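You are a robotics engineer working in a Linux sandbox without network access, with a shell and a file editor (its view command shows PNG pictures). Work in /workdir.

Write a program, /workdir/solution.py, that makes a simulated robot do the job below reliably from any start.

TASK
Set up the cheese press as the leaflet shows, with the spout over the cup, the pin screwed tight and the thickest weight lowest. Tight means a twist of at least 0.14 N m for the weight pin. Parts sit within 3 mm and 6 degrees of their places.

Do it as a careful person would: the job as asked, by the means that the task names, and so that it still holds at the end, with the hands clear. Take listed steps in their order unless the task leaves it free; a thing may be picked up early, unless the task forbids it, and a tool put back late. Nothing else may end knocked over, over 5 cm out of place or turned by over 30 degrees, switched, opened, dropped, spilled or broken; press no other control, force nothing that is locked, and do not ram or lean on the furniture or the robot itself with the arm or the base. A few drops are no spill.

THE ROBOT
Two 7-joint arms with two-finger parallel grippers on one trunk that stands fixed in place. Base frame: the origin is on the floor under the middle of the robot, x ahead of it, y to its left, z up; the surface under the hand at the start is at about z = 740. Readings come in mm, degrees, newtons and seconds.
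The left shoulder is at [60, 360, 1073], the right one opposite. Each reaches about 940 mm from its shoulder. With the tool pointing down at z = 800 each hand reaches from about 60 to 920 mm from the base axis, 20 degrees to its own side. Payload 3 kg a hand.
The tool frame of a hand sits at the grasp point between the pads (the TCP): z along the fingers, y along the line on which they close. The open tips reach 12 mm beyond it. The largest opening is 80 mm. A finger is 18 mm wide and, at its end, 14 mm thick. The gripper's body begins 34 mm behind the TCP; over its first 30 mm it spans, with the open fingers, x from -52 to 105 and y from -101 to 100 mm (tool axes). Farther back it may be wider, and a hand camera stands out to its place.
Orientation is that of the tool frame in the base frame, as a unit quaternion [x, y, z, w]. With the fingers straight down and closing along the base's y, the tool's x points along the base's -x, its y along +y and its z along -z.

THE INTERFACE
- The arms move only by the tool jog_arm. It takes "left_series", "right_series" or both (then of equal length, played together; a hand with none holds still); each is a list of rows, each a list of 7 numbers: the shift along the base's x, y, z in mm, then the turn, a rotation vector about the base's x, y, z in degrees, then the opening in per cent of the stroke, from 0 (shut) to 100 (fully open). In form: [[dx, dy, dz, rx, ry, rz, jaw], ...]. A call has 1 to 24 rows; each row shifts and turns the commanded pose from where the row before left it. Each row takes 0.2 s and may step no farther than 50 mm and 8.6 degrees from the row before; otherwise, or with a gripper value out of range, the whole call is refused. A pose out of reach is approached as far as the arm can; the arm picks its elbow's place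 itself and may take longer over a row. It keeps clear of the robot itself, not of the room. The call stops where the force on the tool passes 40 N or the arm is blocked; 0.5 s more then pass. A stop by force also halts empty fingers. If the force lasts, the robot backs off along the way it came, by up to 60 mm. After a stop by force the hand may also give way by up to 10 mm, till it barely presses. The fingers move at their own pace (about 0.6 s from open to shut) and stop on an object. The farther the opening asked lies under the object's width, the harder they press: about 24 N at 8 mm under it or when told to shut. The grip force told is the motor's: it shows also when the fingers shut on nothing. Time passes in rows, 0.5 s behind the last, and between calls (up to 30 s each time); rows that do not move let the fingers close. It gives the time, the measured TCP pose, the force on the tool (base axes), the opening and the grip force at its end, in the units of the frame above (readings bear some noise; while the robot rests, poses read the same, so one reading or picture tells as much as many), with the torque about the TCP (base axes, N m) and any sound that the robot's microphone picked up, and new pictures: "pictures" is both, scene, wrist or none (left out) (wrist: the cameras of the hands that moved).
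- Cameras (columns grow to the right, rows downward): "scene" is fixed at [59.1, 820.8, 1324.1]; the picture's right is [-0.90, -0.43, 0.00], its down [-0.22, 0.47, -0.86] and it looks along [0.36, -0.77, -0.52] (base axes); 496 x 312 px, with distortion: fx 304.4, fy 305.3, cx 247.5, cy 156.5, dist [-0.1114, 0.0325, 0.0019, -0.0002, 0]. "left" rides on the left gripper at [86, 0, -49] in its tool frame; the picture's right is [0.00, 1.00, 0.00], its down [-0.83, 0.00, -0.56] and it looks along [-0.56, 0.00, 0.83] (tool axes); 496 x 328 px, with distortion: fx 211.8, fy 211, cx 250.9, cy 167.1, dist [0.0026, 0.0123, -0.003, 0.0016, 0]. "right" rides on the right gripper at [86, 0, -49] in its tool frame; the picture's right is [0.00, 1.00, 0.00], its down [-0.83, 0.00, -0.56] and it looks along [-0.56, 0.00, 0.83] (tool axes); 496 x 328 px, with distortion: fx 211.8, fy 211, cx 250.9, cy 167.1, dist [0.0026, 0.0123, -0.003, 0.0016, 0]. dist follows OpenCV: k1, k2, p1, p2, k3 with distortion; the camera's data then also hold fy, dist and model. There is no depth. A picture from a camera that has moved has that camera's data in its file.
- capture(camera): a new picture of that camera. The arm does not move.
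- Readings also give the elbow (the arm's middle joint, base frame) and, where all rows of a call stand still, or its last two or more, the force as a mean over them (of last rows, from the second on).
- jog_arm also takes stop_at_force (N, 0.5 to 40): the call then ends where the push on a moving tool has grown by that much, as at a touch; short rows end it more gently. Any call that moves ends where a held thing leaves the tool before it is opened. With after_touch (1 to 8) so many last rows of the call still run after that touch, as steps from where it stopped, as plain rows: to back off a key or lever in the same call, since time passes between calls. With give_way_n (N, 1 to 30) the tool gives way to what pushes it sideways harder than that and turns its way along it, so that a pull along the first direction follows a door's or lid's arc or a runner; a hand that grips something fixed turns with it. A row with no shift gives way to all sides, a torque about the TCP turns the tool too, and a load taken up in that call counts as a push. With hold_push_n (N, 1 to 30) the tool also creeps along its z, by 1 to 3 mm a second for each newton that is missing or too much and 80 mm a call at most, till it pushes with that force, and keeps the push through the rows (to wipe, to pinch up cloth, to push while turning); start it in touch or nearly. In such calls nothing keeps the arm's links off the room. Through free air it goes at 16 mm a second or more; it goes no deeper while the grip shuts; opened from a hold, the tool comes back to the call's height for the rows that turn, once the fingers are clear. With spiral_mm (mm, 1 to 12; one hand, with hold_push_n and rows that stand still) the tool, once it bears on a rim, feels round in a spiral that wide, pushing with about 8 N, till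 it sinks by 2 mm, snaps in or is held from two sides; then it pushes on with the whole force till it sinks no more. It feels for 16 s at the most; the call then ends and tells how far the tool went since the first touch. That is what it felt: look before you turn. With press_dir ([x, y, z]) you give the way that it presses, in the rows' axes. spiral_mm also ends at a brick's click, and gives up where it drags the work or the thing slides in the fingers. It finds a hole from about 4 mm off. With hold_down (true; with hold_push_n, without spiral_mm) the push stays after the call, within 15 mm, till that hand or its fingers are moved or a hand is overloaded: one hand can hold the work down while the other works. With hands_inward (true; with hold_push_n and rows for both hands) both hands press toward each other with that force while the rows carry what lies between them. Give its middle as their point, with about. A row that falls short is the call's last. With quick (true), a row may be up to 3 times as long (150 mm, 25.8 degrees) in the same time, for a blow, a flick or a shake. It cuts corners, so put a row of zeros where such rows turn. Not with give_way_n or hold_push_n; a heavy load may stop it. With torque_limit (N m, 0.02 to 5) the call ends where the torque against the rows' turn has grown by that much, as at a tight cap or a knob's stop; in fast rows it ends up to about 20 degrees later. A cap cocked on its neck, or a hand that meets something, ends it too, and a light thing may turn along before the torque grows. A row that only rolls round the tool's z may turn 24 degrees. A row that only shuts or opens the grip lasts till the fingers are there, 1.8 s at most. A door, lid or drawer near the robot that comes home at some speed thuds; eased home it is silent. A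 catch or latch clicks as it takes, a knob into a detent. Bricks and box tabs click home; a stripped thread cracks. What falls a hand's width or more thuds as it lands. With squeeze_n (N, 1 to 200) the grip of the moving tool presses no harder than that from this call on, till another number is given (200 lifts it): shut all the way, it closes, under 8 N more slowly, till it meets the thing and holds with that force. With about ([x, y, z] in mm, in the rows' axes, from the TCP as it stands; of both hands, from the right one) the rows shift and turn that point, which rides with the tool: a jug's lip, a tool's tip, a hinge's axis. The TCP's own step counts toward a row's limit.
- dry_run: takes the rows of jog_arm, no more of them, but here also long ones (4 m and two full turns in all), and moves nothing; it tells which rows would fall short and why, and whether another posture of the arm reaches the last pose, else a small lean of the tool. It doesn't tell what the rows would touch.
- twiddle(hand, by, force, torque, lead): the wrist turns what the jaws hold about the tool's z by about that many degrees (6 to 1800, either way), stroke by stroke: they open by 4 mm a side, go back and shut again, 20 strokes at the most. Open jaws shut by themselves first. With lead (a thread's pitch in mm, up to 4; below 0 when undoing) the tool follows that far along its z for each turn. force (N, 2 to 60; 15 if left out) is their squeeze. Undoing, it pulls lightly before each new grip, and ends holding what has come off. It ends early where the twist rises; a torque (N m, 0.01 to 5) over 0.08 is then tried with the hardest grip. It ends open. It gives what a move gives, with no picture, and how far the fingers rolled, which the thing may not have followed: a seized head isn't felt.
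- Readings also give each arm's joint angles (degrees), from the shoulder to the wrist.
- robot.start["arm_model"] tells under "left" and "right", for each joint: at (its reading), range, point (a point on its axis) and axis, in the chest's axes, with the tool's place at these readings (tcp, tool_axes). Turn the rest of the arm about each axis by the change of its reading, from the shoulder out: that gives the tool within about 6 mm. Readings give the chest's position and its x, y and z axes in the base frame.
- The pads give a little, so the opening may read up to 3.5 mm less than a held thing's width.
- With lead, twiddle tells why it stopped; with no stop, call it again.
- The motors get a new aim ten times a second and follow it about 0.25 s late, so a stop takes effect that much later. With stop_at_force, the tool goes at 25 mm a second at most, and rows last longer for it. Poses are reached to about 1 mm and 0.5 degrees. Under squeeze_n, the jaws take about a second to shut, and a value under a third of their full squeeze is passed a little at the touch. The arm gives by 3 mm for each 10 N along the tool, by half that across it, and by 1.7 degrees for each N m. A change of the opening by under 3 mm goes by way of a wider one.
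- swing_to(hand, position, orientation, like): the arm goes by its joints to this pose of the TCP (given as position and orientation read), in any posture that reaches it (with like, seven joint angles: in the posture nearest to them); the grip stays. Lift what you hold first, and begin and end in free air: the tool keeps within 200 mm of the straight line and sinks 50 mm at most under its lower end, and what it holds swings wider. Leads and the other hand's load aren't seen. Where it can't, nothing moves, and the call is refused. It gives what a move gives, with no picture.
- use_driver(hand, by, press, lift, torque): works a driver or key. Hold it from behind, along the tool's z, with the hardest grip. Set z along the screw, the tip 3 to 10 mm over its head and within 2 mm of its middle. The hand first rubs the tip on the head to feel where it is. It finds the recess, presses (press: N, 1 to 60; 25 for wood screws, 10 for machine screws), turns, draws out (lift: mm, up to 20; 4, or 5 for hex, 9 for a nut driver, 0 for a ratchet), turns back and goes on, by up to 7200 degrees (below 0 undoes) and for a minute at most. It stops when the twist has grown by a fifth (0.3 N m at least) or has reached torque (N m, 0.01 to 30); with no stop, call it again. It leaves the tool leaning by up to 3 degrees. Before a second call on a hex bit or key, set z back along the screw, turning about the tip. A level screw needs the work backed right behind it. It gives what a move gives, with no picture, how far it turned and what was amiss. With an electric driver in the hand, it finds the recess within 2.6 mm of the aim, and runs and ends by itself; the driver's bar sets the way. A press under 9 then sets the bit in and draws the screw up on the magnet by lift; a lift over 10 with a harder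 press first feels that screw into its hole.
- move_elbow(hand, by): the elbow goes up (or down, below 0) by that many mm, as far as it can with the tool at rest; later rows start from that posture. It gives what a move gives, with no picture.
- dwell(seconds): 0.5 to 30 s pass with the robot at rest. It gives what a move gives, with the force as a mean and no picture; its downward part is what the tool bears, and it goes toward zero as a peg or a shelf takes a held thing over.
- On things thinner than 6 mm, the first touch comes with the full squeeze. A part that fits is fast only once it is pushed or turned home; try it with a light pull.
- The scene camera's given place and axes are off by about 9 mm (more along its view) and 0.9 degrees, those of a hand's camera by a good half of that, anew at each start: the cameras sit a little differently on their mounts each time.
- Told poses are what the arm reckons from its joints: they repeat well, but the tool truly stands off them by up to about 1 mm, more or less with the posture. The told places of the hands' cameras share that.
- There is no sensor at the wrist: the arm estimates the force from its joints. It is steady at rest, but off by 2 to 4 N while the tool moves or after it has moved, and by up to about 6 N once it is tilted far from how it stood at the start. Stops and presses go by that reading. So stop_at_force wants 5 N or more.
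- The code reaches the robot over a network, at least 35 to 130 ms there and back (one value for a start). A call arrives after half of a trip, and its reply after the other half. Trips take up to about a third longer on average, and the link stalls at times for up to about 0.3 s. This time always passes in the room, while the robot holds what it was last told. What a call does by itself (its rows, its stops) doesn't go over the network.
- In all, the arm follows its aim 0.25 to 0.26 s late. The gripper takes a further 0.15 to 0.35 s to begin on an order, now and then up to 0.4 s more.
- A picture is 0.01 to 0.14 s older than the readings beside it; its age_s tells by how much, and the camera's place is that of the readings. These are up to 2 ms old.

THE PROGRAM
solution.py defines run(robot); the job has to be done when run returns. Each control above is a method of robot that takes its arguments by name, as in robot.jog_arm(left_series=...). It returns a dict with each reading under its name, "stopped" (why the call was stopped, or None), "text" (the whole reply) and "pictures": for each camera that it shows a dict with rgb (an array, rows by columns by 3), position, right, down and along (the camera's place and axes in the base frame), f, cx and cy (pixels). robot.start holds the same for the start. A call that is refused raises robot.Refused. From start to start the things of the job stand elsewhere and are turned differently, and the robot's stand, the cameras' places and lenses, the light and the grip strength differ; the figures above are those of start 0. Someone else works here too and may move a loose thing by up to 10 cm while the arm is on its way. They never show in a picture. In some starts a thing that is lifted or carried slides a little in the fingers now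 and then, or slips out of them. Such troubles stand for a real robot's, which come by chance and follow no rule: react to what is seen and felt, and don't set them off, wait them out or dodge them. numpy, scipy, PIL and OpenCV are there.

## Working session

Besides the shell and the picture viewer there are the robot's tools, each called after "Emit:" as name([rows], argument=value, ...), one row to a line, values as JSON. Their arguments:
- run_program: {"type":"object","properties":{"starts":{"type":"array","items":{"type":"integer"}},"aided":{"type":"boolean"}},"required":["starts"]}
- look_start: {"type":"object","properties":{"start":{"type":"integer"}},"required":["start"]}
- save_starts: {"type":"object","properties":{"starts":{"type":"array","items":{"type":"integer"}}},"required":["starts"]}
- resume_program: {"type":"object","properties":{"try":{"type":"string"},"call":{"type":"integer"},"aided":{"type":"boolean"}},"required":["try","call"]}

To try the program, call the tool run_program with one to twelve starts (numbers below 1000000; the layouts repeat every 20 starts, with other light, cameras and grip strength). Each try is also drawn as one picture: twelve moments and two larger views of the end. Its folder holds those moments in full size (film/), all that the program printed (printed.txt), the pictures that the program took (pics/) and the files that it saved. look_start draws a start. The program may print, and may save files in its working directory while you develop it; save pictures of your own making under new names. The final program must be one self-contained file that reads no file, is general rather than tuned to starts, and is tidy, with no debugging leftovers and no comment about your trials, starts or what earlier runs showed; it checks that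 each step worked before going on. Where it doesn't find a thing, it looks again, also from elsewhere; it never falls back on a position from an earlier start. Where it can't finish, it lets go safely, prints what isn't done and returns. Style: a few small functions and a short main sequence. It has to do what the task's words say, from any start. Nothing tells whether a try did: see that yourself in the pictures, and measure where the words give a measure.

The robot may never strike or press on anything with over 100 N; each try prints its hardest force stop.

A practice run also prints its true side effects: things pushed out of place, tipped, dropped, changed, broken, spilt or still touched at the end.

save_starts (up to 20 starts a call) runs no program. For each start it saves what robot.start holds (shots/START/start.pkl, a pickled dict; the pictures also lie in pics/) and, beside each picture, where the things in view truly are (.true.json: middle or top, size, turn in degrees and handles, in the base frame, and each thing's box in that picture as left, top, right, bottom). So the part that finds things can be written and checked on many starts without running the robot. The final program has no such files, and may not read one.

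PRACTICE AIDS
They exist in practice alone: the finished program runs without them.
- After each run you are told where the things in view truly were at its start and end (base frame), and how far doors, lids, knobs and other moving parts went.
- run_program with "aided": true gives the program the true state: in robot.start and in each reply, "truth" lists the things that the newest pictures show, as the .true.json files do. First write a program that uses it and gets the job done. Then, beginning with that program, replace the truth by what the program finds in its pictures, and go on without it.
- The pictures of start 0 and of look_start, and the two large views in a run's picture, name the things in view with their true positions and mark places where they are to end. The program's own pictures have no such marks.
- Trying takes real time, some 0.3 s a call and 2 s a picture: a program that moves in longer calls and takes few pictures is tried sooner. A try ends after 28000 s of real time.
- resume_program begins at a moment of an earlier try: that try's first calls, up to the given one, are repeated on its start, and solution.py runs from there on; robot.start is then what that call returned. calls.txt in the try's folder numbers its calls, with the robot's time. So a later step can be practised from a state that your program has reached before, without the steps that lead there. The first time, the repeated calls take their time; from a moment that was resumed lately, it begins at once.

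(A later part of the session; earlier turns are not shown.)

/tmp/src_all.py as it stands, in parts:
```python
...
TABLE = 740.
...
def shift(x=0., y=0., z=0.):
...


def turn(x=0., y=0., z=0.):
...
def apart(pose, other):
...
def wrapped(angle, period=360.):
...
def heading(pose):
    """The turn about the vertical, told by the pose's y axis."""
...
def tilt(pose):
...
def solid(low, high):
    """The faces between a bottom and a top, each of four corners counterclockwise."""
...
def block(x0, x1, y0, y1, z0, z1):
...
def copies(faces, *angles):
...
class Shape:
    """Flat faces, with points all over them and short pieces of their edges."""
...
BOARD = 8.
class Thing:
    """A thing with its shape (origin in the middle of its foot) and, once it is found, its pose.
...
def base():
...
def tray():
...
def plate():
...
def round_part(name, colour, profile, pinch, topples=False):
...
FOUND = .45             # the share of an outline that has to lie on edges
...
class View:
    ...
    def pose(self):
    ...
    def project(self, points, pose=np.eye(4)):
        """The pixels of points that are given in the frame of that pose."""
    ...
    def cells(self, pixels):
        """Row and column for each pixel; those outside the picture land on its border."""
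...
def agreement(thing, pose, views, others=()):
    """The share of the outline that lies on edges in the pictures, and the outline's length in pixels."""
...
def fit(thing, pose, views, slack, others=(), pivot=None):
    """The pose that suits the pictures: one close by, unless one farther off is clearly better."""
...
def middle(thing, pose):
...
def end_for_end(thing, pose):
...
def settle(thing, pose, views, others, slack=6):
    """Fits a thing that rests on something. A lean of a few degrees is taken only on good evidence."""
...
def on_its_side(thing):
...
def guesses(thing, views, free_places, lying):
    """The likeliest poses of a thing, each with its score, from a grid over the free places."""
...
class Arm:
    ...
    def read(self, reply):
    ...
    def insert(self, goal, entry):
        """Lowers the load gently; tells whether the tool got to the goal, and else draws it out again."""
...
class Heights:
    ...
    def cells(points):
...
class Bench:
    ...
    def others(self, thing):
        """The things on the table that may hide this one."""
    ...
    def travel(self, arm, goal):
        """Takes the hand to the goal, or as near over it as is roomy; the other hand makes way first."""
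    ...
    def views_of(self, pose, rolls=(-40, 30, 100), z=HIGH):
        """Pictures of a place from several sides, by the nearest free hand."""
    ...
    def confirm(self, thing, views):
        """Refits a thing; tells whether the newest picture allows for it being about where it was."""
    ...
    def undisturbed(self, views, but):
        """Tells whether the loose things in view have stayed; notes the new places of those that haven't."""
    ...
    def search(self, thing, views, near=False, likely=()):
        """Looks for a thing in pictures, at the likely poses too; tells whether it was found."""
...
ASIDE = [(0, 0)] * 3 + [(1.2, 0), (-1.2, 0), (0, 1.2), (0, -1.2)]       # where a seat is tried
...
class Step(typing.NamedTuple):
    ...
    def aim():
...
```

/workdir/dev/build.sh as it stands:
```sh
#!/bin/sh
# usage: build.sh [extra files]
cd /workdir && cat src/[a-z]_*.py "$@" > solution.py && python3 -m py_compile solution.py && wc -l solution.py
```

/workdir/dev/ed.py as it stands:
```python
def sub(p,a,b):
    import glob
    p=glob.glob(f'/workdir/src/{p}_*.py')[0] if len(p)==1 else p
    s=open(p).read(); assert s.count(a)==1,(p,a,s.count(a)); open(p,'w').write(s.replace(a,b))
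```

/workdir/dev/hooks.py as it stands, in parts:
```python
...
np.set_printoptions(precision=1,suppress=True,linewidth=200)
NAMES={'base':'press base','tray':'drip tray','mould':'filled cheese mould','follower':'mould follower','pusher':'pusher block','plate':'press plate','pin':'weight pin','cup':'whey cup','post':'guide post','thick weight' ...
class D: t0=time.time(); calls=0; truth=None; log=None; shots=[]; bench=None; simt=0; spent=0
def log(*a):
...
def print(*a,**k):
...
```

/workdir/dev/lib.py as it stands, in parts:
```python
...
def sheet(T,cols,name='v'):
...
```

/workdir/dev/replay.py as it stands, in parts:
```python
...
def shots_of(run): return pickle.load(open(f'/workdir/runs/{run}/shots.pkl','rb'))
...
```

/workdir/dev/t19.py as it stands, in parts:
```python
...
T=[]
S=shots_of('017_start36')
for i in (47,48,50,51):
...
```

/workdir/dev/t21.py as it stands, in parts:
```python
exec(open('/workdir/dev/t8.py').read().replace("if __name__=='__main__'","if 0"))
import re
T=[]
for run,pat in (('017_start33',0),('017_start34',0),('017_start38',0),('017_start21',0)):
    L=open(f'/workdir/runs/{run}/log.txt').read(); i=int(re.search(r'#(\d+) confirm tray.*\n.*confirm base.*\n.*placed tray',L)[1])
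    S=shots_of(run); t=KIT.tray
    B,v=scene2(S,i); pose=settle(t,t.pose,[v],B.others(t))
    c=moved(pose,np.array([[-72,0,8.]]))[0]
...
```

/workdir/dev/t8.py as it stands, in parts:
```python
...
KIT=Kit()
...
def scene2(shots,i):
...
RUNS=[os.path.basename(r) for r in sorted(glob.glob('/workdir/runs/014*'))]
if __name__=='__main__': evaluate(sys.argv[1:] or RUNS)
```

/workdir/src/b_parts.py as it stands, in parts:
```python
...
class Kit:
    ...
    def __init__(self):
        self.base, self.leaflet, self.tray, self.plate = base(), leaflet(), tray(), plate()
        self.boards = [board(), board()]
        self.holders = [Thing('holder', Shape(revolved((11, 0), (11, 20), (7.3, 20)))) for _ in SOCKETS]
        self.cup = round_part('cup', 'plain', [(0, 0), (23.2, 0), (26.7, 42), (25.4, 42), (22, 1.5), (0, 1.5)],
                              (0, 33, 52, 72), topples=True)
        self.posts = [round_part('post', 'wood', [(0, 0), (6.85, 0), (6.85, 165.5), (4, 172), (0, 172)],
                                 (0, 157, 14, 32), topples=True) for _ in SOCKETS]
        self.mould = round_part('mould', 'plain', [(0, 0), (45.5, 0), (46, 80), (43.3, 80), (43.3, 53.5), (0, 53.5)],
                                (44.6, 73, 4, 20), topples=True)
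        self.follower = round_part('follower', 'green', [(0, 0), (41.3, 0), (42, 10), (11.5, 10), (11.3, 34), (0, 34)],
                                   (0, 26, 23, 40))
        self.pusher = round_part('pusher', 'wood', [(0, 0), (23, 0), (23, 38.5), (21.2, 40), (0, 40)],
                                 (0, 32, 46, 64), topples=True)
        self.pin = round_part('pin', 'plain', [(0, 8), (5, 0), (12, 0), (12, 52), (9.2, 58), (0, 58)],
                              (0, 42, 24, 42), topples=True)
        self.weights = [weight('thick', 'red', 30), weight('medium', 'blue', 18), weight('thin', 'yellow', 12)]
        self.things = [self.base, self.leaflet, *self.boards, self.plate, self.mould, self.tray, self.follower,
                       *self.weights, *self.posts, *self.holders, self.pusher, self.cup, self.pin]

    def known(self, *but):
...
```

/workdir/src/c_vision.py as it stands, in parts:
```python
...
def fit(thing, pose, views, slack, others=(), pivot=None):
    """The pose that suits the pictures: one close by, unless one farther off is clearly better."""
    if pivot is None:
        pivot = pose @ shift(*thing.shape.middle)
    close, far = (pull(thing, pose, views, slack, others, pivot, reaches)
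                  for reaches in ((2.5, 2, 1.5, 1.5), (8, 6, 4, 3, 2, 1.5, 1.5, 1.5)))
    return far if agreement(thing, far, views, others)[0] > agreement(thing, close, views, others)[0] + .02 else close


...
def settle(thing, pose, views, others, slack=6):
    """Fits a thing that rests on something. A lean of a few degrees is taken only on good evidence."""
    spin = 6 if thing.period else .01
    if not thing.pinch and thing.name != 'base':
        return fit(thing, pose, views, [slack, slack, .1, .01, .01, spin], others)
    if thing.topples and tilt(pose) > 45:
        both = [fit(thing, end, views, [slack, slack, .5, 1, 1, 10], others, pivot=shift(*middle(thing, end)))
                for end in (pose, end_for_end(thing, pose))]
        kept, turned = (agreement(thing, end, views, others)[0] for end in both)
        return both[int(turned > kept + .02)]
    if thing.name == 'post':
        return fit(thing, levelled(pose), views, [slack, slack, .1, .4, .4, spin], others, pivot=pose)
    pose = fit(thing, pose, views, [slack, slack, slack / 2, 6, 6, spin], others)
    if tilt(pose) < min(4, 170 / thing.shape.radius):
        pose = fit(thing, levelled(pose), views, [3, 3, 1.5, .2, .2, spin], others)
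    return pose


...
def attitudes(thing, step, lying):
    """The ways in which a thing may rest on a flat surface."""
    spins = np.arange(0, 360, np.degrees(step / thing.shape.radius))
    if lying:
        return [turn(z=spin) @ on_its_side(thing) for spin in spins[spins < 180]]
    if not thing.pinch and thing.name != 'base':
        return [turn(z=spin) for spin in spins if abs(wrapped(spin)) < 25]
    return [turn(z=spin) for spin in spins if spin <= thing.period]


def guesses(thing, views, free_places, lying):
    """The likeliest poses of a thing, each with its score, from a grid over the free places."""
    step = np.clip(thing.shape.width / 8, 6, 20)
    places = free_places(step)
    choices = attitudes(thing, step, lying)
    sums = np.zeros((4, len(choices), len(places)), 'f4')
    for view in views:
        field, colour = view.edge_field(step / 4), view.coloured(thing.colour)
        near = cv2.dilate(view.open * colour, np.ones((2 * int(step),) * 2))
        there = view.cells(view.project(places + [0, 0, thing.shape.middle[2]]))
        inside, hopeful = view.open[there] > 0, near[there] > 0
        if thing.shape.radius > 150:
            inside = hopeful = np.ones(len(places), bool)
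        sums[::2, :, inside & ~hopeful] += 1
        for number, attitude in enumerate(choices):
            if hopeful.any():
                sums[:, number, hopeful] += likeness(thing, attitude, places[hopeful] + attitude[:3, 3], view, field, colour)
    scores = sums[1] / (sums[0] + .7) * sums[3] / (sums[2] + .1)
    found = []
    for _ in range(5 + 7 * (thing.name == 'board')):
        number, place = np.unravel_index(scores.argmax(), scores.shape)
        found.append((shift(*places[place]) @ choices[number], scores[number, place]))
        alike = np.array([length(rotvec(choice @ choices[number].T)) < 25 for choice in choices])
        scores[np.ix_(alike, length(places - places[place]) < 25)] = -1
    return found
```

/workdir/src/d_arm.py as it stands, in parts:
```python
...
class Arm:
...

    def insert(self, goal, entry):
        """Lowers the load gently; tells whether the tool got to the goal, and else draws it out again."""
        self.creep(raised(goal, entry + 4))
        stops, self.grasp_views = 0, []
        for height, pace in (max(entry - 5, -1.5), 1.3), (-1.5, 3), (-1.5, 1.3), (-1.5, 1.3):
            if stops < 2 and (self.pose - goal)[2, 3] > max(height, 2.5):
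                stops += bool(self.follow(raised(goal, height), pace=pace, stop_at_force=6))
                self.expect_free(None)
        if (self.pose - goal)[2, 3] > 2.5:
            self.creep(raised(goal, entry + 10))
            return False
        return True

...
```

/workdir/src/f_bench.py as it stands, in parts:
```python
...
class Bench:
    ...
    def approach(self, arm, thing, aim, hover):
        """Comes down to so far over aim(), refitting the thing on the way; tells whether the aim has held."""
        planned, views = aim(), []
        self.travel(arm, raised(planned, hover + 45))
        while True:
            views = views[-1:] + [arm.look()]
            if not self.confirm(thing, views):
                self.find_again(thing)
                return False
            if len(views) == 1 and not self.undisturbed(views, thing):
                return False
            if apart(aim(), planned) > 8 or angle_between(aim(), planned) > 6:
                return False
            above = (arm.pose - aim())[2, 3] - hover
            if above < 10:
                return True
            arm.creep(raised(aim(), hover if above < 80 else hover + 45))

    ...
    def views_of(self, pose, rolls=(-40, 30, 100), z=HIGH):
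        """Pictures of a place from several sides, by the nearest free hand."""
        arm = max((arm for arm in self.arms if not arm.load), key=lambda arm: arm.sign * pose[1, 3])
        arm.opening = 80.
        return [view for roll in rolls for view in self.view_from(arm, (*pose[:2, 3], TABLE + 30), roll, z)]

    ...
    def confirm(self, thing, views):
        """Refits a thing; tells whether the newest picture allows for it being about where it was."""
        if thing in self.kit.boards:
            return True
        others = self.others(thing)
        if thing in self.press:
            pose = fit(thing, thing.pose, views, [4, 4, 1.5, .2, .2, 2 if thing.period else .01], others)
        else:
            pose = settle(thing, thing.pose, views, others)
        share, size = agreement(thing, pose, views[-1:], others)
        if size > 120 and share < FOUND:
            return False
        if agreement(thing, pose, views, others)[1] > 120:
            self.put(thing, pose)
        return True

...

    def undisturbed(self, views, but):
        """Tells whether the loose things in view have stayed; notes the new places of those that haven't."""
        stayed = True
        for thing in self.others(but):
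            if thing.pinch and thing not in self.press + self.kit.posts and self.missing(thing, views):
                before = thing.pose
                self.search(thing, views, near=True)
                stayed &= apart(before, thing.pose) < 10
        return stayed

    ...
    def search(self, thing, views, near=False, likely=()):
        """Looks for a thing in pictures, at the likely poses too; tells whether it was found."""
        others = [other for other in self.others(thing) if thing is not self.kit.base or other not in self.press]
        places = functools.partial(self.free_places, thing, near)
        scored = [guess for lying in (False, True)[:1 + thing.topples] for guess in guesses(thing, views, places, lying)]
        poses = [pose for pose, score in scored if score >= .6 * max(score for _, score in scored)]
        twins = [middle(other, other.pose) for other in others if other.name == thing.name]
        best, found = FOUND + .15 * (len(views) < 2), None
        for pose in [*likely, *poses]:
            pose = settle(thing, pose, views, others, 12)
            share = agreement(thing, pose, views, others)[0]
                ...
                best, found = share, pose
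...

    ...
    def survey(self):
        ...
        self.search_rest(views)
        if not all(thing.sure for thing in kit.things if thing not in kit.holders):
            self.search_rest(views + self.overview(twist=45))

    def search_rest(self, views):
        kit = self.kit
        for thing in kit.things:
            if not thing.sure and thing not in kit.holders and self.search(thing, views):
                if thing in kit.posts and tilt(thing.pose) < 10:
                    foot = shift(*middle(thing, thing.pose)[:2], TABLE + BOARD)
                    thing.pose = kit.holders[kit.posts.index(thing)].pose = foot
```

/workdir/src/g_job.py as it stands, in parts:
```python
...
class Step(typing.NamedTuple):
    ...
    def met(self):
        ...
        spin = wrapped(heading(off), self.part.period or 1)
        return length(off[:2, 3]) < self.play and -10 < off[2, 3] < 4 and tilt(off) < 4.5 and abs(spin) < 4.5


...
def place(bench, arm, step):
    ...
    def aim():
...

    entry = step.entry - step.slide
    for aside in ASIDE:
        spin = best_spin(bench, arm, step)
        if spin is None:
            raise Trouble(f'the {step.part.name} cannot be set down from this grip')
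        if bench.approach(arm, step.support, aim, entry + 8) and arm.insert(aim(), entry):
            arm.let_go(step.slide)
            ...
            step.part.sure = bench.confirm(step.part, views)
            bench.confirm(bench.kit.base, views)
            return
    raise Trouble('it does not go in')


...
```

View /workdir/pics/v.png

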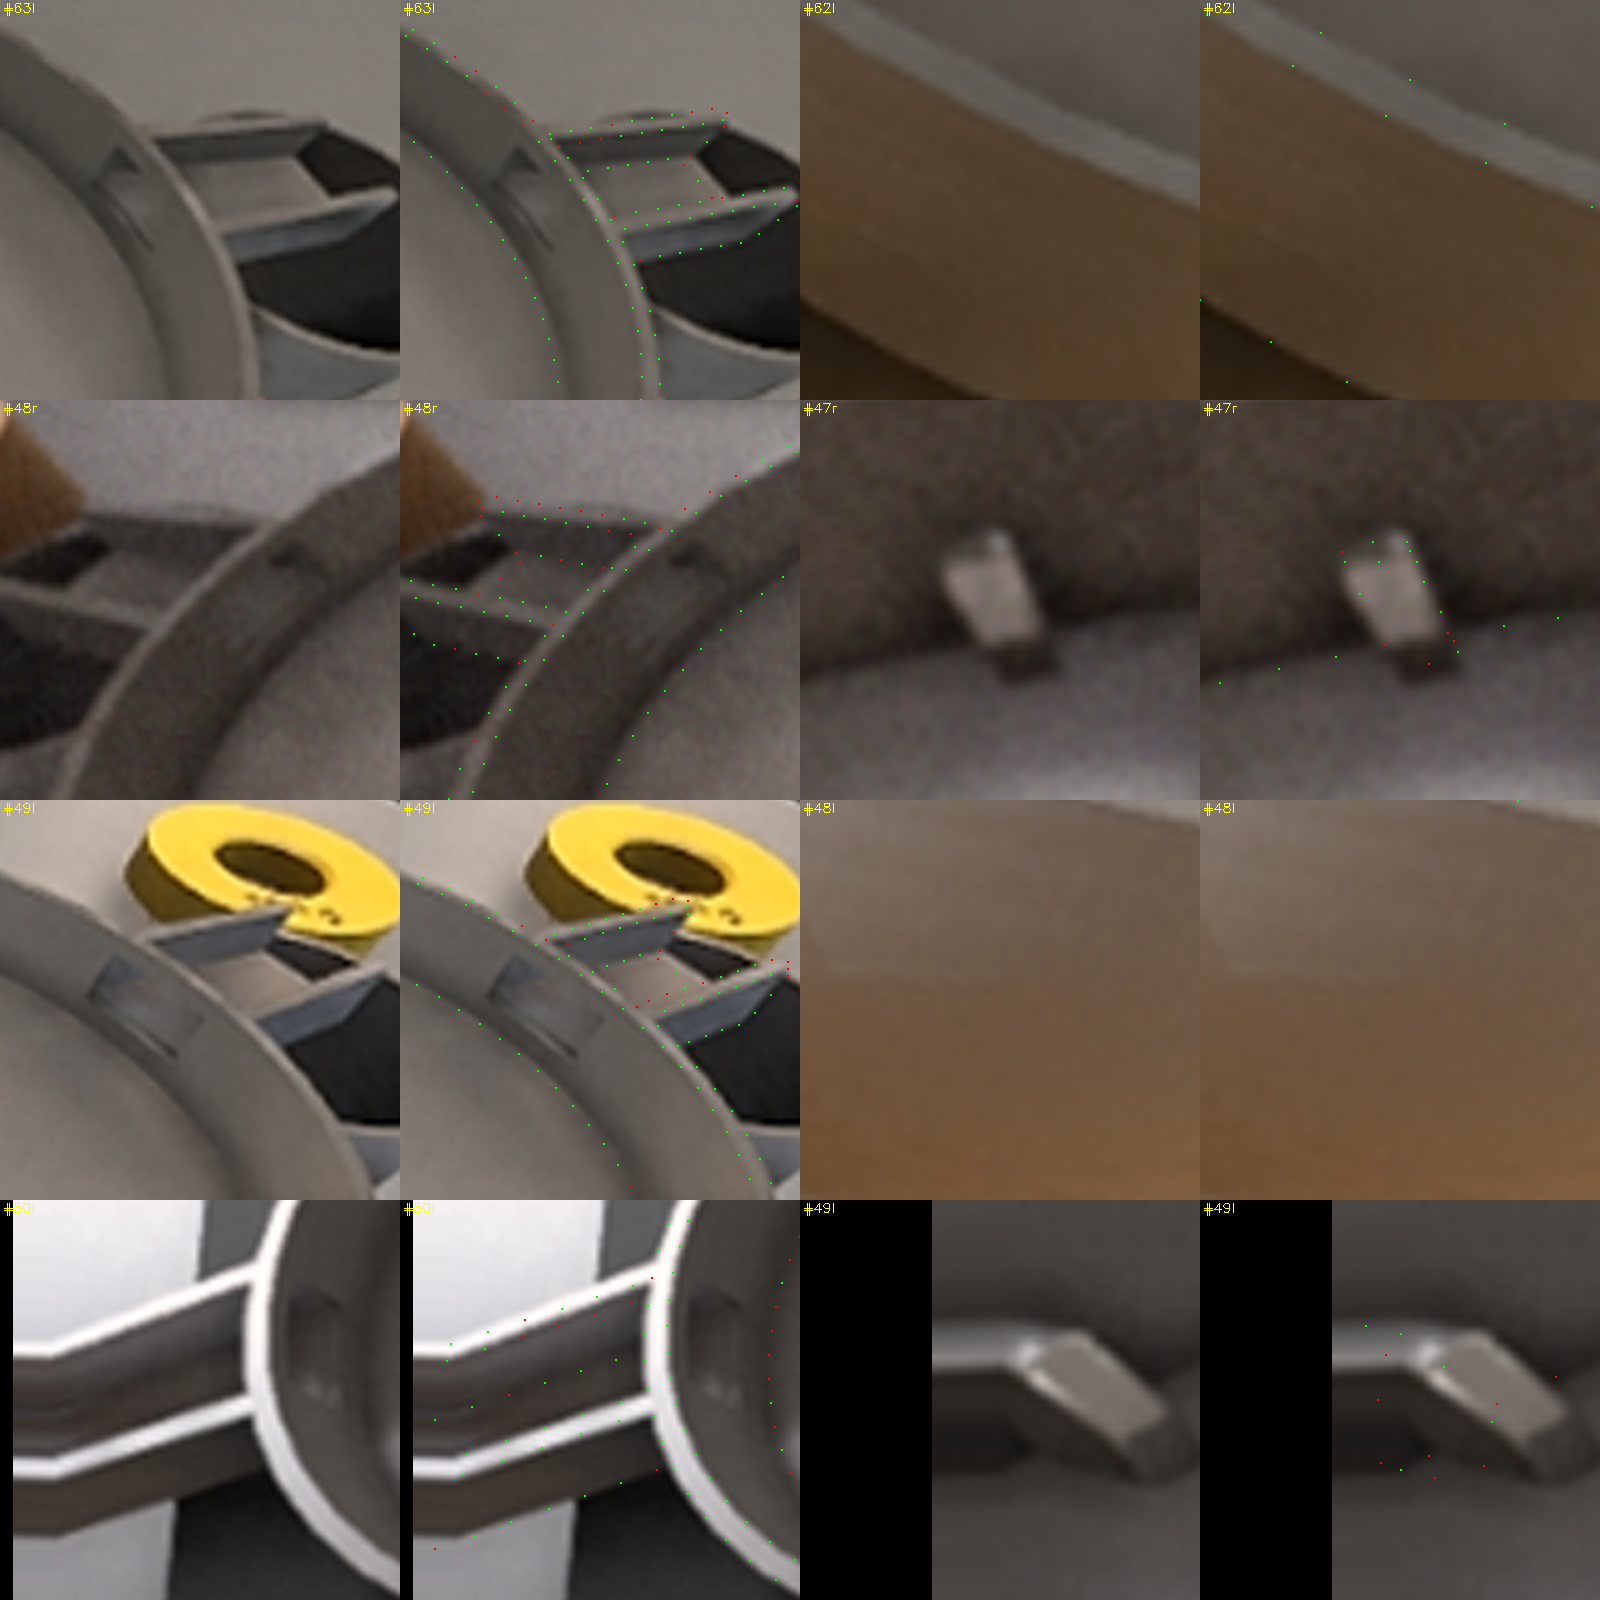

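```bash
cd /workdir && export OMP_NUM_THREADS=1 && cat > dev/t22.py <<'EOF'
exec(open('/workdir/dev/t8.py').read().replace("if __name__=='__main__'","if 0"))
import re
t=KIT.tray
ribs=copies(solid([(47.5,-1.7,3.5),(56,-1.7,3.5),(56,1.7,3.5),(47.5,1.7,3.5)],[(47.5,-1.7,6),(56,-1.7,11),(56,1.7,11),(47.5,1.7,6)]),45,135,225,315)
spout=np.vstack([block(-93, -59, -7, 7, 3.7, 6), block(-96, -59, 7, 9.5, 3.7, 15), block(-96, -59, -9.5, -7, 3.7, 15)])
M=Thing('m',Shape(spout))
for run in sorted(os.path.basename(r) for r in glob.glob('/workdir/runs/01[457]*')):
    L=open(f'/workdir/runs/{run}/log.txt').read()
    for i in re.findall(r'#(\d+) confirm tray.*\n(?:.*confirm base.*\n)?.*placed tray',L):
        i=int(i); S=shots_of(run); B,v=scene2(S,i); o=B.others(t)
        c=[x for x in S[i]['truth'] if x['name']=='drip tray'][0]
        p=settle(t,t.pose,[v],o); p=p@turn(z=wrapped(c['yaw']+90-heading(p)))
        sp=np.arange(-12,13,1.); a=np.array([agreement(t,p@turn(z=s),[v],o) for s in sp]); t.pose=p
        print(run[4:],i,'spout px %.0f'%agreement(M,p,[v],o+[t])[1],'best',sp[a[:,0].argmax()],'lead %.3f'%(a[:,0].max()-a[abs(sp)>2.5,0].max()),' '.join('%2d'%(100*(x-a[:,0].min())) for x in a[:,0]))
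EOF
python3 dev/t22.py
```

```text
start1 54 spout px 236 best 0.0 lead 0.072  3  4  7  4  1  2  6  2  1  1  4  7 15  9  5  4  7  8  3  0  1  3  1  1  1
start10 51 spout px 625 best 0.0 lead 0.051  4  3  4  6  5  2 11  4  7  2  7  9 16  9  3  1  4  6  6  3  4  2  3  3  0
start10 57 spout px 144 best 0.0 lead 0.012  7  6  5  8  6  5  6  8  4  5  5  9 10  6  4  3  3  4  3  0  0  0  3  2  2
start12 47 spout px 12 best -1.0 lead 0.033  0  1  3  2  1  3  6  5  3  3  6 10 10  6  4  4  6  7  4  3  3  2  1  0  0
start12 53 spout px 232 best 0.0 lead 0.070  3  3  4  2  3  3  6  4  3  1  6  9 13  5  1  1  5  4  2  4  0  1  1  2  0
start17 51 spout px 235 best 0.0 lead 0.059  2  0  0  1  1  1  0  2  2  1  4  8  9  4  1  4  3  2  1  1  1  0  0  1  0
start6 53 spout px 223 best 0.0 lead 0.076  2  1  2  2  2  0  1  2  3  1  3  6 11  6  3  2  3  3  2  2  0  1  1  3  0
start8 50 spout px 245 best 0.0 lead 0.061  1  1  2  2  0  1  3  2  3  2  5 11 12  7  4  5  5  2  1  0  1  0  0  1  0
start12 47 spout px 476 best 0.0 lead 0.073  5  5  2  4  5  1  2  2  9  6 12 16 17 14  7  5  3  3  0  0  0  1  4  3  2
start12 56 spout px 86 best 0.0 lead 0.027  6  5  5  7  8  7  9 10  8  4  6 12 12  9  5  4  5  4  2  2  0  0  0  0  1
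start20 50 spout px 220 best 0.0 lead 0.073  1  0  0  0  2  2  1  2  2  2  5 11 11  3  2  3  3  2  2  2  1  1  1  1  0
start22 50 spout px 266 best 0.0 lead 0.082  1  3  3  1  0  2  2  2  3  3  5  7 14  8  5  4  5  5  2  1  4  4  3  3  2
start23 49 spout px 222 best 0.0 lead 0.052  2  1  0  1  1  2  3  3  2  1  3 12 13  6  2  1  4  7  4  7  4  3  4  8  7
start24 48 spout px 219 best 0.0 lead 0.060  1  1  0  2  2  1  0  3  3  1  2  8 11  3  1  4  5  3  3  3  2  0  2  3  0
start25 53 spout px 643 best 0.0 lead 0.064  3  2  4  2  4  0  3  2  5  5  5 11 12 12  7  5  5  3  4  5  3  2  4  0  3
start25 60 spout px 225 best 0.0 lead 0.057  2  1  2  3  3  4  6  4  1  1  5  7 12  8  2  2  1  2  2  0  0  1  2  0  1
start27 52 spout px 193 best 0.0 lead 0.064  7  7  6  6  3  5  3  6  6  3  6  7 14 11  6  3  3  3  5  1  0  0  2  3  3
start29 55 spout px 256 best 0.0 lead 0.078  2  2  2  2  0  2  4  3  0  1  5 12 13  6  3  2  5  4  3  4  3  4  3  1  3
start31 48 spout px 220 best 0.0 lead 0.097  2  2  1  0  0  2  3  3  3  2  4  7 15  8  4  0  3  5  4  2  1  3  1  2  2
start35 52 spout px 214 best 0.0 lead 0.073  1  3  2  1  0  2  0  3  4  2  1  5 11  9  4  1  2  3  4  2  3  2  3  1  1
start21 50 spout px 276 best 0.0 lead 0.067  0  1  4  2  4  5  4  4  6  4  6  5 13  3  3  1  6  4  4  4  3  0  1  2  0
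start21 56 spout px 240 best -1.0 lead 0.065  2  1  0  0  1  1  1  4  2  3  4 11 11  6  1  3  5  4  1  1  2  1  2  0  0
start26 50 spout px 227 best 0.0 lead 0.078  2  2  3  1  1  1  2  2  3  0  3  7 12  7  3  3  2  4  1  1  0  0  2  2  2
start30 51 spout px 596 best -1.0 lead 0.062  2  6  5  3  3  5  5  8  5  9  6 15 13  8  3  4  3  3  0  1  0  1  2  2  0
start30 58 spout px 216 best 0.0 lead 0.085  0  1  1  2  2  0  2  3  3  0  3  9 13  8  3  2  3  5  3  3  2  2  1  2  1
start32 53 spout px 564 best 0.0 lead 0.069  1  0  0  0  0  1  0  3  4  4  5  9 11  6  2  2  3  1  0  0  1  2  2  3  3
start32 59 spout px 214 best 0.0 lead 0.081  4  1  1  3  2  0  3  4  5  0  6  8 13  6  6  3  3  4  5  3  2  2  5  3  0
start33 63 spout px 244 best 1.0 lead 0.071  0  0  2  0  1  0  4  0  3  2  0  6 11 12  4  1  2  5  1  1  1  2  0  1  0
start34 48 spout px 239 best -1.0 lead 0.056  4  3  2  1  2  1  3  2  1  1  4  9  9  5  1  3  2  3  0  1  0  1  2  1  0
start36 51 spout px 249 best 0.0 lead 0.071  1  0  0  0  0  1  1  4  5  1  3  8 12  4  2  2  3  4  1  2  1  2  2  2  0
start37 50 spout px 225 best 0.0 lead 0.076  2  1  2  1  2  2  2  5  1  1  4 11 13  7  2  0  0  3  1  0  1  0  3  0  1
start38 49 spout px 183 best -1.0 lead 0.053  2  3  0  0  4  3  5  5  5  1  4 11 11  4  2  4  4  3  2  4  2  2  4  6  2
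start39 49 spout px 225 best 0.0 lead 0.070  1  2  1  1  1  0  0  2  4  1  4  8 12  7  4  1  3  5  4  4  1  1  3  4  1
start47 52 spout px 227 best -1.0 lead 0.058  0  0  0  2  2  0  3  3  2  1  4 10  9  3  5  3  3  3  4  2  1  2  3  4  2
```

```bash
cd /workdir && export OMP_NUM_THREADS=1 && cat > dev/t23.py <<'EOF'
exec(open('/workdir/dev/t8.py').read().replace("if __name__=='__main__'","if 0"))
T=[]
for run in ('017_start36','017_start38','017_start26','017_start30','017_start32','017_start34'):
    S=shots_of(run); best=None
    for i in range(len(S)-1,len(S)-50,-1):
        B,v=scene2(S,i); b=max(KIT.boards,key=lambda b:b.pose[1,3])
        if KIT.plate not in B.press or S[i]['load'] is not None: continue
        g=np.stack(np.meshgrid(np.arange(-180,180.),np.arange(-180,180.),756-740),-1).reshape(-1,3)
        px=v.project(g,b.pose); n=v.open[v.cells(px)].mean()
        if best is None or n>best[0]: best=(n,cv2.remap(v.image,px.reshape(360,360,2).astype('f4'),None,cv2.INTER_LINEAR))
    im=np.clip(best[1]*1.6,0,255).astype('u1').copy()
    for k in range(0,360,60): im[k,::3]=(255,0,0); im[::3,k]=(255,0,0)
    T.append(im)
sheet(T,3)
EOF
python3 dev/t23.py
```

```text
(no output)
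```

View /workdir/pics/v.png

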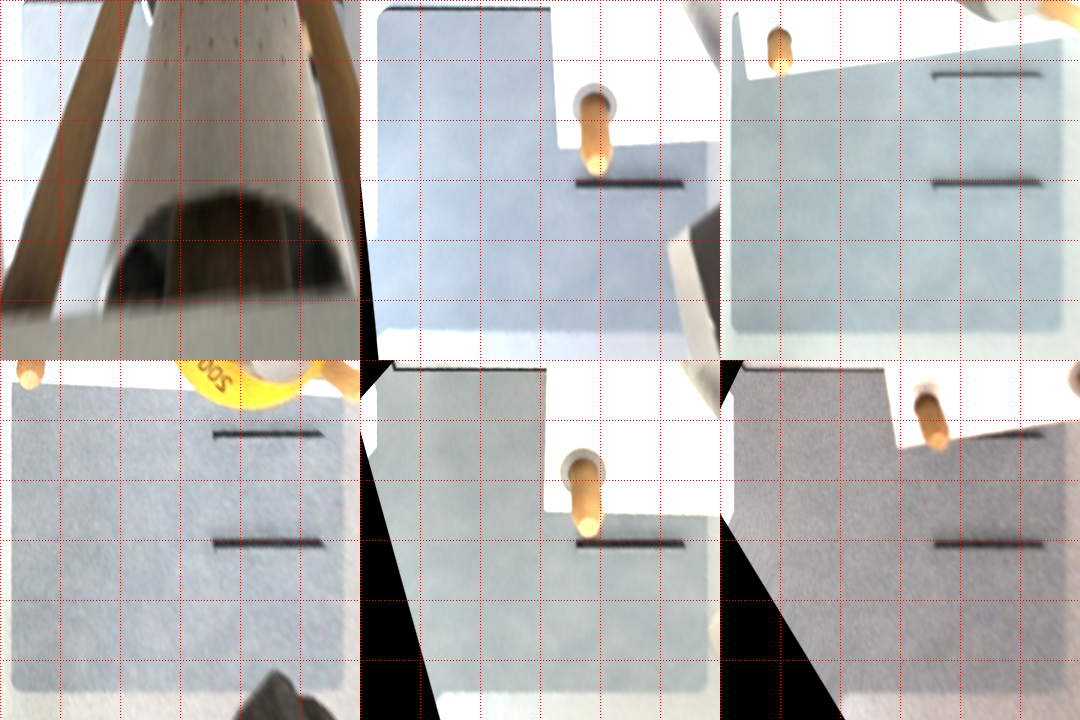

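```bash
cd /workdir && export OMP_NUM_THREADS=1 && cat > /tmp/e.py <<'EOF'
exec(open('/workdir/dev/ed.py').read())
# rest bars
sub('b','''        self.cup = round_part(''','''        self.rest = Thing('rest', Shape(*[block(35, 142, y - 3, y + 3, BOARD, 16) for y in (3, -106)]))
        self.cup = round_part(''')
sub('b','''self.pusher, self.cup, self.pin]
''','''self.pusher, self.cup, self.pin, self.rest]

    def unseen(self):
        """The things that have still to be found; the posts' holders and the plate's rest come with their parts."""
        return [thing for thing in self.things if not thing.sure and thing not in [*self.holders, self.rest]]
''')
sub('f','''        if not all(thing.sure for thing in kit.things if thing not in kit.holders):
''','''        if kit.unseen():
''')
sub('f','''        for thing in kit.things:
            if not thing.sure and thing not in kit.holders and self.search(thing, views):
                if thing in kit.posts and tilt(thing.pose) < 10:
                    foot = shift(*middle(thing, thing.pose)[:2], TABLE + BOARD)
                    thing.pose = kit.holders[kit.posts.index(thing)].pose = foot
''','''        for thing in kit.unseen():
            if self.search(thing, views) and thing in kit.posts and tilt(thing.pose) < 10:
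                foot = shift(*middle(thing, thing.pose)[:2], TABLE + BOARD)
                thing.pose = kit.holders[kit.posts.index(thing)].pose = foot
        for board in kit.boards:
            if board.sure and kit.plate.sure and apart(board.pose, kit.plate.pose) < 260:
                kit.rest.pose = board.pose
''')
# leeway
sub('d','''    def insert(self, goal, entry):
        """Lowers the load gently; tells whether the tool got to the goal, and else draws it out again."""''','''    def insert(self, goal, entry, leeway):
        """Lowers the load gently; tells whether the tool got so near to the goal, and else draws it out again."""''')
sub('d','''        if (self.pose - goal)[2, 3] > 2.5:''','''        if (self.pose - goal)[2, 3] > leeway:''')
sub('g','''    for aside in ASIDE:
''','''    for tried, aside in enumerate(ASIDE):
''')
sub('g','arm.insert(aim(), entry):','arm.insert(aim(), entry, 2.5 + tried / 3):')
sub('g','''            bench.confirm(bench.kit.base, views)
            return
''','''            bench.confirm(step.support, views)
            return
''')
sub('g','abs(spin) < 4.5','abs(spin) < 4')
# confirm
sub('f','''        share, size = agreement(thing, pose, views[-1:], others)
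        if size > 120 and share < FOUND:
            return False
        if agreement(thing, pose, views, others)[1] > 120:
''','''        if thing is self.kit.tray:
            pose = best_turn(thing, pose, views, others)
        telling = max(120, 2.2 * thing.shape.width)         # a shorter outline says too little
        share, size = agreement(thing, pose, views[-1:], others)
        if size > telling and share < FOUND:
            return False
        if agreement(thing, pose, views, others)[1] > telling:
''')
sub('c','''    return far if agreement(thing, far, views, others)[0] > agreement(thing, close, views, others)[0] + .02 else close
''','''    share, size = agreement(thing, close, views, others)
    return far if agreement(thing, far, views, others)[0] > share + .015 + 12 / (size + 1) else close


def best_turn(thing, pose, views, others):
    """The pose turned about its own axis as suits the pictures; a fit misses that on a nearly round thing."""
    spin = max(range(-12, 13), key=lambda spin: agreement(thing, pose @ turn(z=spin), views, others)[0] + .025 * (spin == 0))
    return pose @ turn(z=spin)
''')
# undisturbed
sub('f','''            if len(views) == 1 and not self.undisturbed(views, thing):''','''            if len(views) == 1 and not self.undisturbed(arm, views, thing):''')
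sub('f','''    def undisturbed(self, views, but):
        """Tells whether the loose things in view have stayed; notes the new places of those that haven't."""
        stayed = True
''','''    def undisturbed(self, arm, views, but):
        """Tells whether the loose things in view have stayed; notes the new places of those that haven't."""
        stayed, here = True, arm.pose
''')
sub('f','''                self.search(thing, views, near=True)
                stayed &= apart(before, thing.pose) < 10
''','''                self.search(thing, views if arm.load else self.views_of(before), True, [before])
                stayed &= apart(before, thing.pose) < 10
        if stayed and apart(arm.pose, here) > 3:
            self.travel(arm, here)
''')
sub('f','''        others = [other for other in self.others(thing) if thing is not self.kit.base or other not in self.press]
        places = functools.partial(self.free_places, thing, near)
        scored = [guess for lying in (False, True)[:1 + thing.topples] for guess in guesses(thing, views, places, lying)]
''','''        if not views:
            return False
        others = [other for other in self.others(thing) if thing is not self.kit.base or other not in self.press]
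        places = functools.partial(self.free_places, thing, near)
        ways = (False, True) if thing.topples and len(views) > 1 else (False,)
        scored = [guess for lying in ways for guess in guesses(thing, views, places, lying)]
''')
sub('f','''        arm.opening = 80.
        return [view''','''        return [view''')
EOF
python3 /tmp/e.py && sh dev/build.sh && cat dev/drops.py
```

```text
1329 solution.py

# ---- dev: lets parts fall on their way, to practise the recovery
import zlib
class Drop: todo=None; rng=None
DROPS=['post','post','pin','mould','cup','pusher','follower','thin weight','tray','plate']
_follow=Arm.follow
def _dropping(arm,*poses,**k):
    if Drop.todo is None:
        Drop.rng=np.random.default_rng(zlib.crc32(repr(arm.robot.start['left_position']).encode())); Drop.todo=list(DROPS)
    if arm.load and len(poses)>3 and arm.load.name in Drop.todo and not getattr(arm.load,'dropped',0):
        n=int(Drop.rng.integers(1,len(poses))); low=lambda p:moved(p@arm.grasp,arm.load.shape.sparse)[:,2].min()-TABLE
        H=D.bench.heights(arm.load); clear=[i for i in range(1,len(poses)) if H.at(moved(poses[i]@arm.grasp,arm.load.shape.sparse),1).max()<TABLE+MAXUNDER]
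        if clear:
            n=int(Drop.rng.choice(clear)); Drop.todo.remove(arm.load.name); arm.load.dropped=1
            _follow(arm,*poses[:n],**k); o=arm.opening; arm.opening=min(80,arm.gap+6)
            log('DROP',arm.load.name,'at',poses[n][:3,3],'height',round(low(poses[n])))
            _follow(arm,*poses[n:n+3],**k); arm.opening=80.; _follow(arm,arm.pose); arm.set_opening(0); return None
    return _follow(arm,*poses,**k)
Arm.follow=_dropping
MAXUNDER=35
_p=persist
def persist(b,s):
    try: _p(b,s)
    except Trouble as e:
        log('GAVE UP',e)
        if s.part.name not in('post','cup','thin weight','pin'): raise
        s.part.pose=None
```

```bash
cd /workdir && export OMP_NUM_THREADS=1 && cat > /tmp/e.py <<'EOF'
exec(open('/workdir/dev/ed.py').read())
sub('c','''        both = [fit(thing, end, views, [slack, slack, .5, 1, 1, 10], others, pivot=shift(*middle(thing, end)))
                for end in (pose, end_for_end(thing, pose))]
        kept, turned = (agreement(thing, end, views, others)[0] for end in both)
        return both[int(turned > kept + .02)]
''','''        poses = [fit(thing, end, views, [slack, slack, *lean, 10], others, pivot=shift(*middle(thing, end)))
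                 for lean in ((.5, 1, 1), (6, 8, 8)) for end in (pose, end_for_end(thing, pose))]
        shares = np.array([agreement(thing, pose, views, others)[0] for pose in poses])
        return poses[np.argmax(shares - [0, .02, .04, .06])]
''')
sub('c','''        return [turn(z=spin) @ on_its_side(thing) for spin in spins[spins < 180]]
''','''        leaning = [shift(z=7) @ turn(y=90 - lean) for lean in (12, 26, 40) if thing.name == 'post']
        return ([turn(z=spin) @ on_its_side(thing) for spin in spins[spins < 180]]
                + [turn(z=spin) @ pose for spin in spins for pose in leaning])
''')
sub('c','''        there = view.cells(view.project(places + [0, 0, thing.shape.middle[2]]))
        inside, hopeful = view.open[there] > 0, near[there] > 0
        if thing.shape.radius > 150:
            inside = hopeful = np.ones(len(places), bool)
        sums[::2, :, inside & ~hopeful] += 1
        for number, attitude in enumerate(choices):
            if hopeful.any():
''','''        for number, attitude in enumerate(choices):
            there = view.cells(view.project(places + middle(thing, attitude)))
            hopeful = (near[there] > 0) | (thing.shape.radius > 150)
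            sums[::2, number, (view.open[there] > 0) & ~hopeful] += 1
            if hopeful.any():
''')
sub('f','''        ways = (False, True) if thing.topples and len(views) > 1 else (False,)
''','''        ways = (False, True) if thing.topples and len(views) > 1 else (False,)
''')
EOF
python3 /tmp/e.py && sh dev/build.sh && cat dev/t7.py; cat dev/t_plan.py; cat dev/lib.py
```

```text
1329 solution.py
exec(open('/workdir/dev/shots.py').read())
def compare(kit,truth):
    out=[]
    for t in kit.things:
        c=[x for x in truth if x['name']==NAMES.get(t.name)]
        if not c: 
            if t.name!='holder': out.append(f'{t.name}: no truth')
            continue
        if t.pose is None: out.append(f'{t.name}: MISSING'); continue
        m=moved(t.pose,t.shape.middle[None])[0]; x=min(c,key=lambda x:length((m-x['centre'])[:2]))
        out.append(f"{t.name:14s} d={m-x['centre']} tilt {tilt(t.pose):.0f}/{x['tilt']} yaw {wrapped(heading(t.pose)-90-x['yaw'],t.period or 1e-3):.1f} "+(f'axis {t.pose[:3,2]}' if tilt(t.pose)>45 else '')+getattr(t,'note',''))
    return out
if __name__=='__main__':
  for run in sys.argv[1:]:
    arms,V,truth=load(run); B=Bench.__new__(Bench); B.kit=kit=Kit(); b=kit.base; B.press=[b]; B.arms=list(arms.values())
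    for a in B.arms: a.load=None
    t0=time.time(); B.search(b,V[:8]); print('base',time.time()-t0)
    for side,vs in (('left',V[8:13]),('right',V[13:18])):
        b.pose[2,3]=TABLE
        b.pose=fit(b,b.pose,vs,[10,10,1,.05,.05,5],reaches=(12,12,8,6,4,3,2,1.5,1.5),calibrate=True)
    B.search_rest(V[:8]+V[8::2])
    for t in kit.known(): t.note=' %.2f %d'%agreement(t,t.pose,V,kit.known(t))
    print(run,time.time()-t0); print('\n'.join(compare(kit,truth)))
    sheet([overlay(v,[(t,t.pose) for t in kit.known()],kit.known(),sc=2) for v in V[:8]],2,'v'+run.split('start')[1])
exec(open('/workdir/dev/lib.py').read()); exec(open('/workdir/dev/truthkit.py').read())
KIT=Kit(); J=float(sys.argv[1]); Kit=lambda:KIT
def persist(B,step):
    while True:
        now,arm,g=plan(B,step); c=best_grip([arm],step.part,step.part.pose,now.goal(),B.heights(step.part))[0]
        out.append(('' if now.support in B.press else 'SPARE:')+f"{step.part.name[:5]} {c:.1f}{arm.side[0]}/{tilt(g@DOWN):.0f}")
        step.part.pose=now.support.pose@now.seat
        if now is step: break
for s in map(int,sys.argv[2:]):
    rng=np.random.default_rng(s)
    B=Bench(types.SimpleNamespace(start=pickle.load(open(f'/workdir/shots/{s%20}/start.pkl','rb')))); kit=KIT
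    truth_kit(s%20,kit); P0=kit.base.pose
    for t in kit.things: t.sure=t.pose is not None
    if kit.leaflet.pose is None: kit.leaflet.pose=shift(moved(P0,kit.base.shape.middle[None])[0,0]+200,P0[1,3],740)@turn(z=5)
    steps=leaflet_steps(kit); t0=time.time(); out=[]
    for n,step in enumerate(steps,1):
        part=step.part
        if part.pose is None: out.append(part.name+' unseen'); part.pose=step.goal(); B.press.append(part); continue
        try:
            for later in steps[n:]: make_room(B,step,later.part)
            if J and part.name!='post':
                H=B.heights(part)
                for _ in range(50):
                    a=rng.uniform(0,7); P=shift(J*np.cos(a),J*np.sin(a))@part.pose
                    if Heights(kit.known(part,*kit.boards)).at(moved(P,part.shape.sparse),3).max()<=740: P[2,3]=max(P[2,3],H.at(moved(P,part.shape.sparse)).max()); part.pose=P; break
            persist(B,step)
        except Trouble as e: out.append(f'NONE {part.name} {part.pose[:2,3].round()}'); part.pose=step.goal()
        B.press.append(part)
        if part is kit.pin: part.pose=P0@shift(z=192)
    print(s,' '.join(out),round(time.time()-t0),flush=True)
import pickle,types,time,glob,json,sys,os
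src=''.join(open(f).read() for f in sorted(glob.glob('/workdir/src/[a-z]_*.py')) if os.path.basename(f)[0]<=os.environ.get('UPTO','z'))
exec(compile(src,'/tmp/src_all.py','exec')); open('/tmp/src_all.py','w').write(src)
from PIL import Image
np.set_printoptions(precision=2,suppress=True,linewidth=200)
NOM=None
def nominal():
    s=pickle.load(open('/workdir/shots/0/start.pkl','rb')); p=s['pictures']['right']
    T=shift(*s['right_position']); T[:3,:3]=Rotation.from_quat(s['right_orientation']).as_matrix()
    C=shift(*p['position']); C[:3,:3]=np.transpose([p['right'],p['down'],p['along']]); return inverse(T)@C
NOM=nominal()
class FakeArm:
    def __init__(s,c=np.zeros(6)): s.mount=nudge(c); s.gap=80
def oldview(f,arm,gap=80):
    r=pickle.load(open(f,'rb')); p=list(r['pictures'].values())[0]
    C=shift(*p['position']); C[:3,:3]=np.transpose([p['right'],p['down'],p['along']])
    arm.pose=C@inverse(NOM); arm.gap=gap; v=View(arm,p); v.name=os.path.basename(f); v.truth=r.get('truth'); return v
def overlay(v,items,others=(),sc=2,mask=True,crop=None):
    im=cv2.resize(np.clip(v.image,0,255).astype('u1'),None,fx=sc,fy=sc,interpolation=cv2.INTER_CUBIC)
    if mask:
        m=cv2.resize(v.open,None,fx=sc,fy=sc,interpolation=cv2.INTER_NEAREST); cs,_=cv2.findContours(m,cv2.RETR_LIST,cv2.CHAIN_APPROX_NONE); cv2.drawContours(im,cs,-1,(255,0,255),1)
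    U=[]
    for t,pose in items:
        m,s=v.outline(t,pose,[o for o in others if o is not t])
        if not len(m): continue
        ok=v.edges_near(m,s,pose,1)[3]; u=v.project(m,pose); U.append(u)
        for a,k in zip(u,ok):
            x,y=((a+.5)*sc-.5).round().astype(int); im[y:y+2,x:x+2]=(0,255,0) if k else (255,0,0)
    if crop:
        c=(np.vstack(U).mean(0)*sc).astype(int) if U else np.array([100,100]); im=np.pad(im,((crop,crop),(crop,crop),(0,0)))[c[1]+crop//2:c[1]+crop//2+crop,c[0]+crop//2:c[0]+crop//2+crop]
    im=np.ascontiguousarray(im[::-1,::-1]); cv2.putText(im,getattr(v,'name',''),(3,12),0,.45,(255,255,0)); return im
def sheet(T,cols,name='v'):
    T=list(T)
    while len(T)%cols: T.append(T[0]*0)
    Image.fromarray(np.vstack([np.hstack(T[i:i+cols]) for i in range(0,len(T),cols)])).save(f'/workdir/pics/{name}.png')
def show(p): return f"{p[:3,3]} h{heading(p):.1f} t{tilt(p):.1f}"
```

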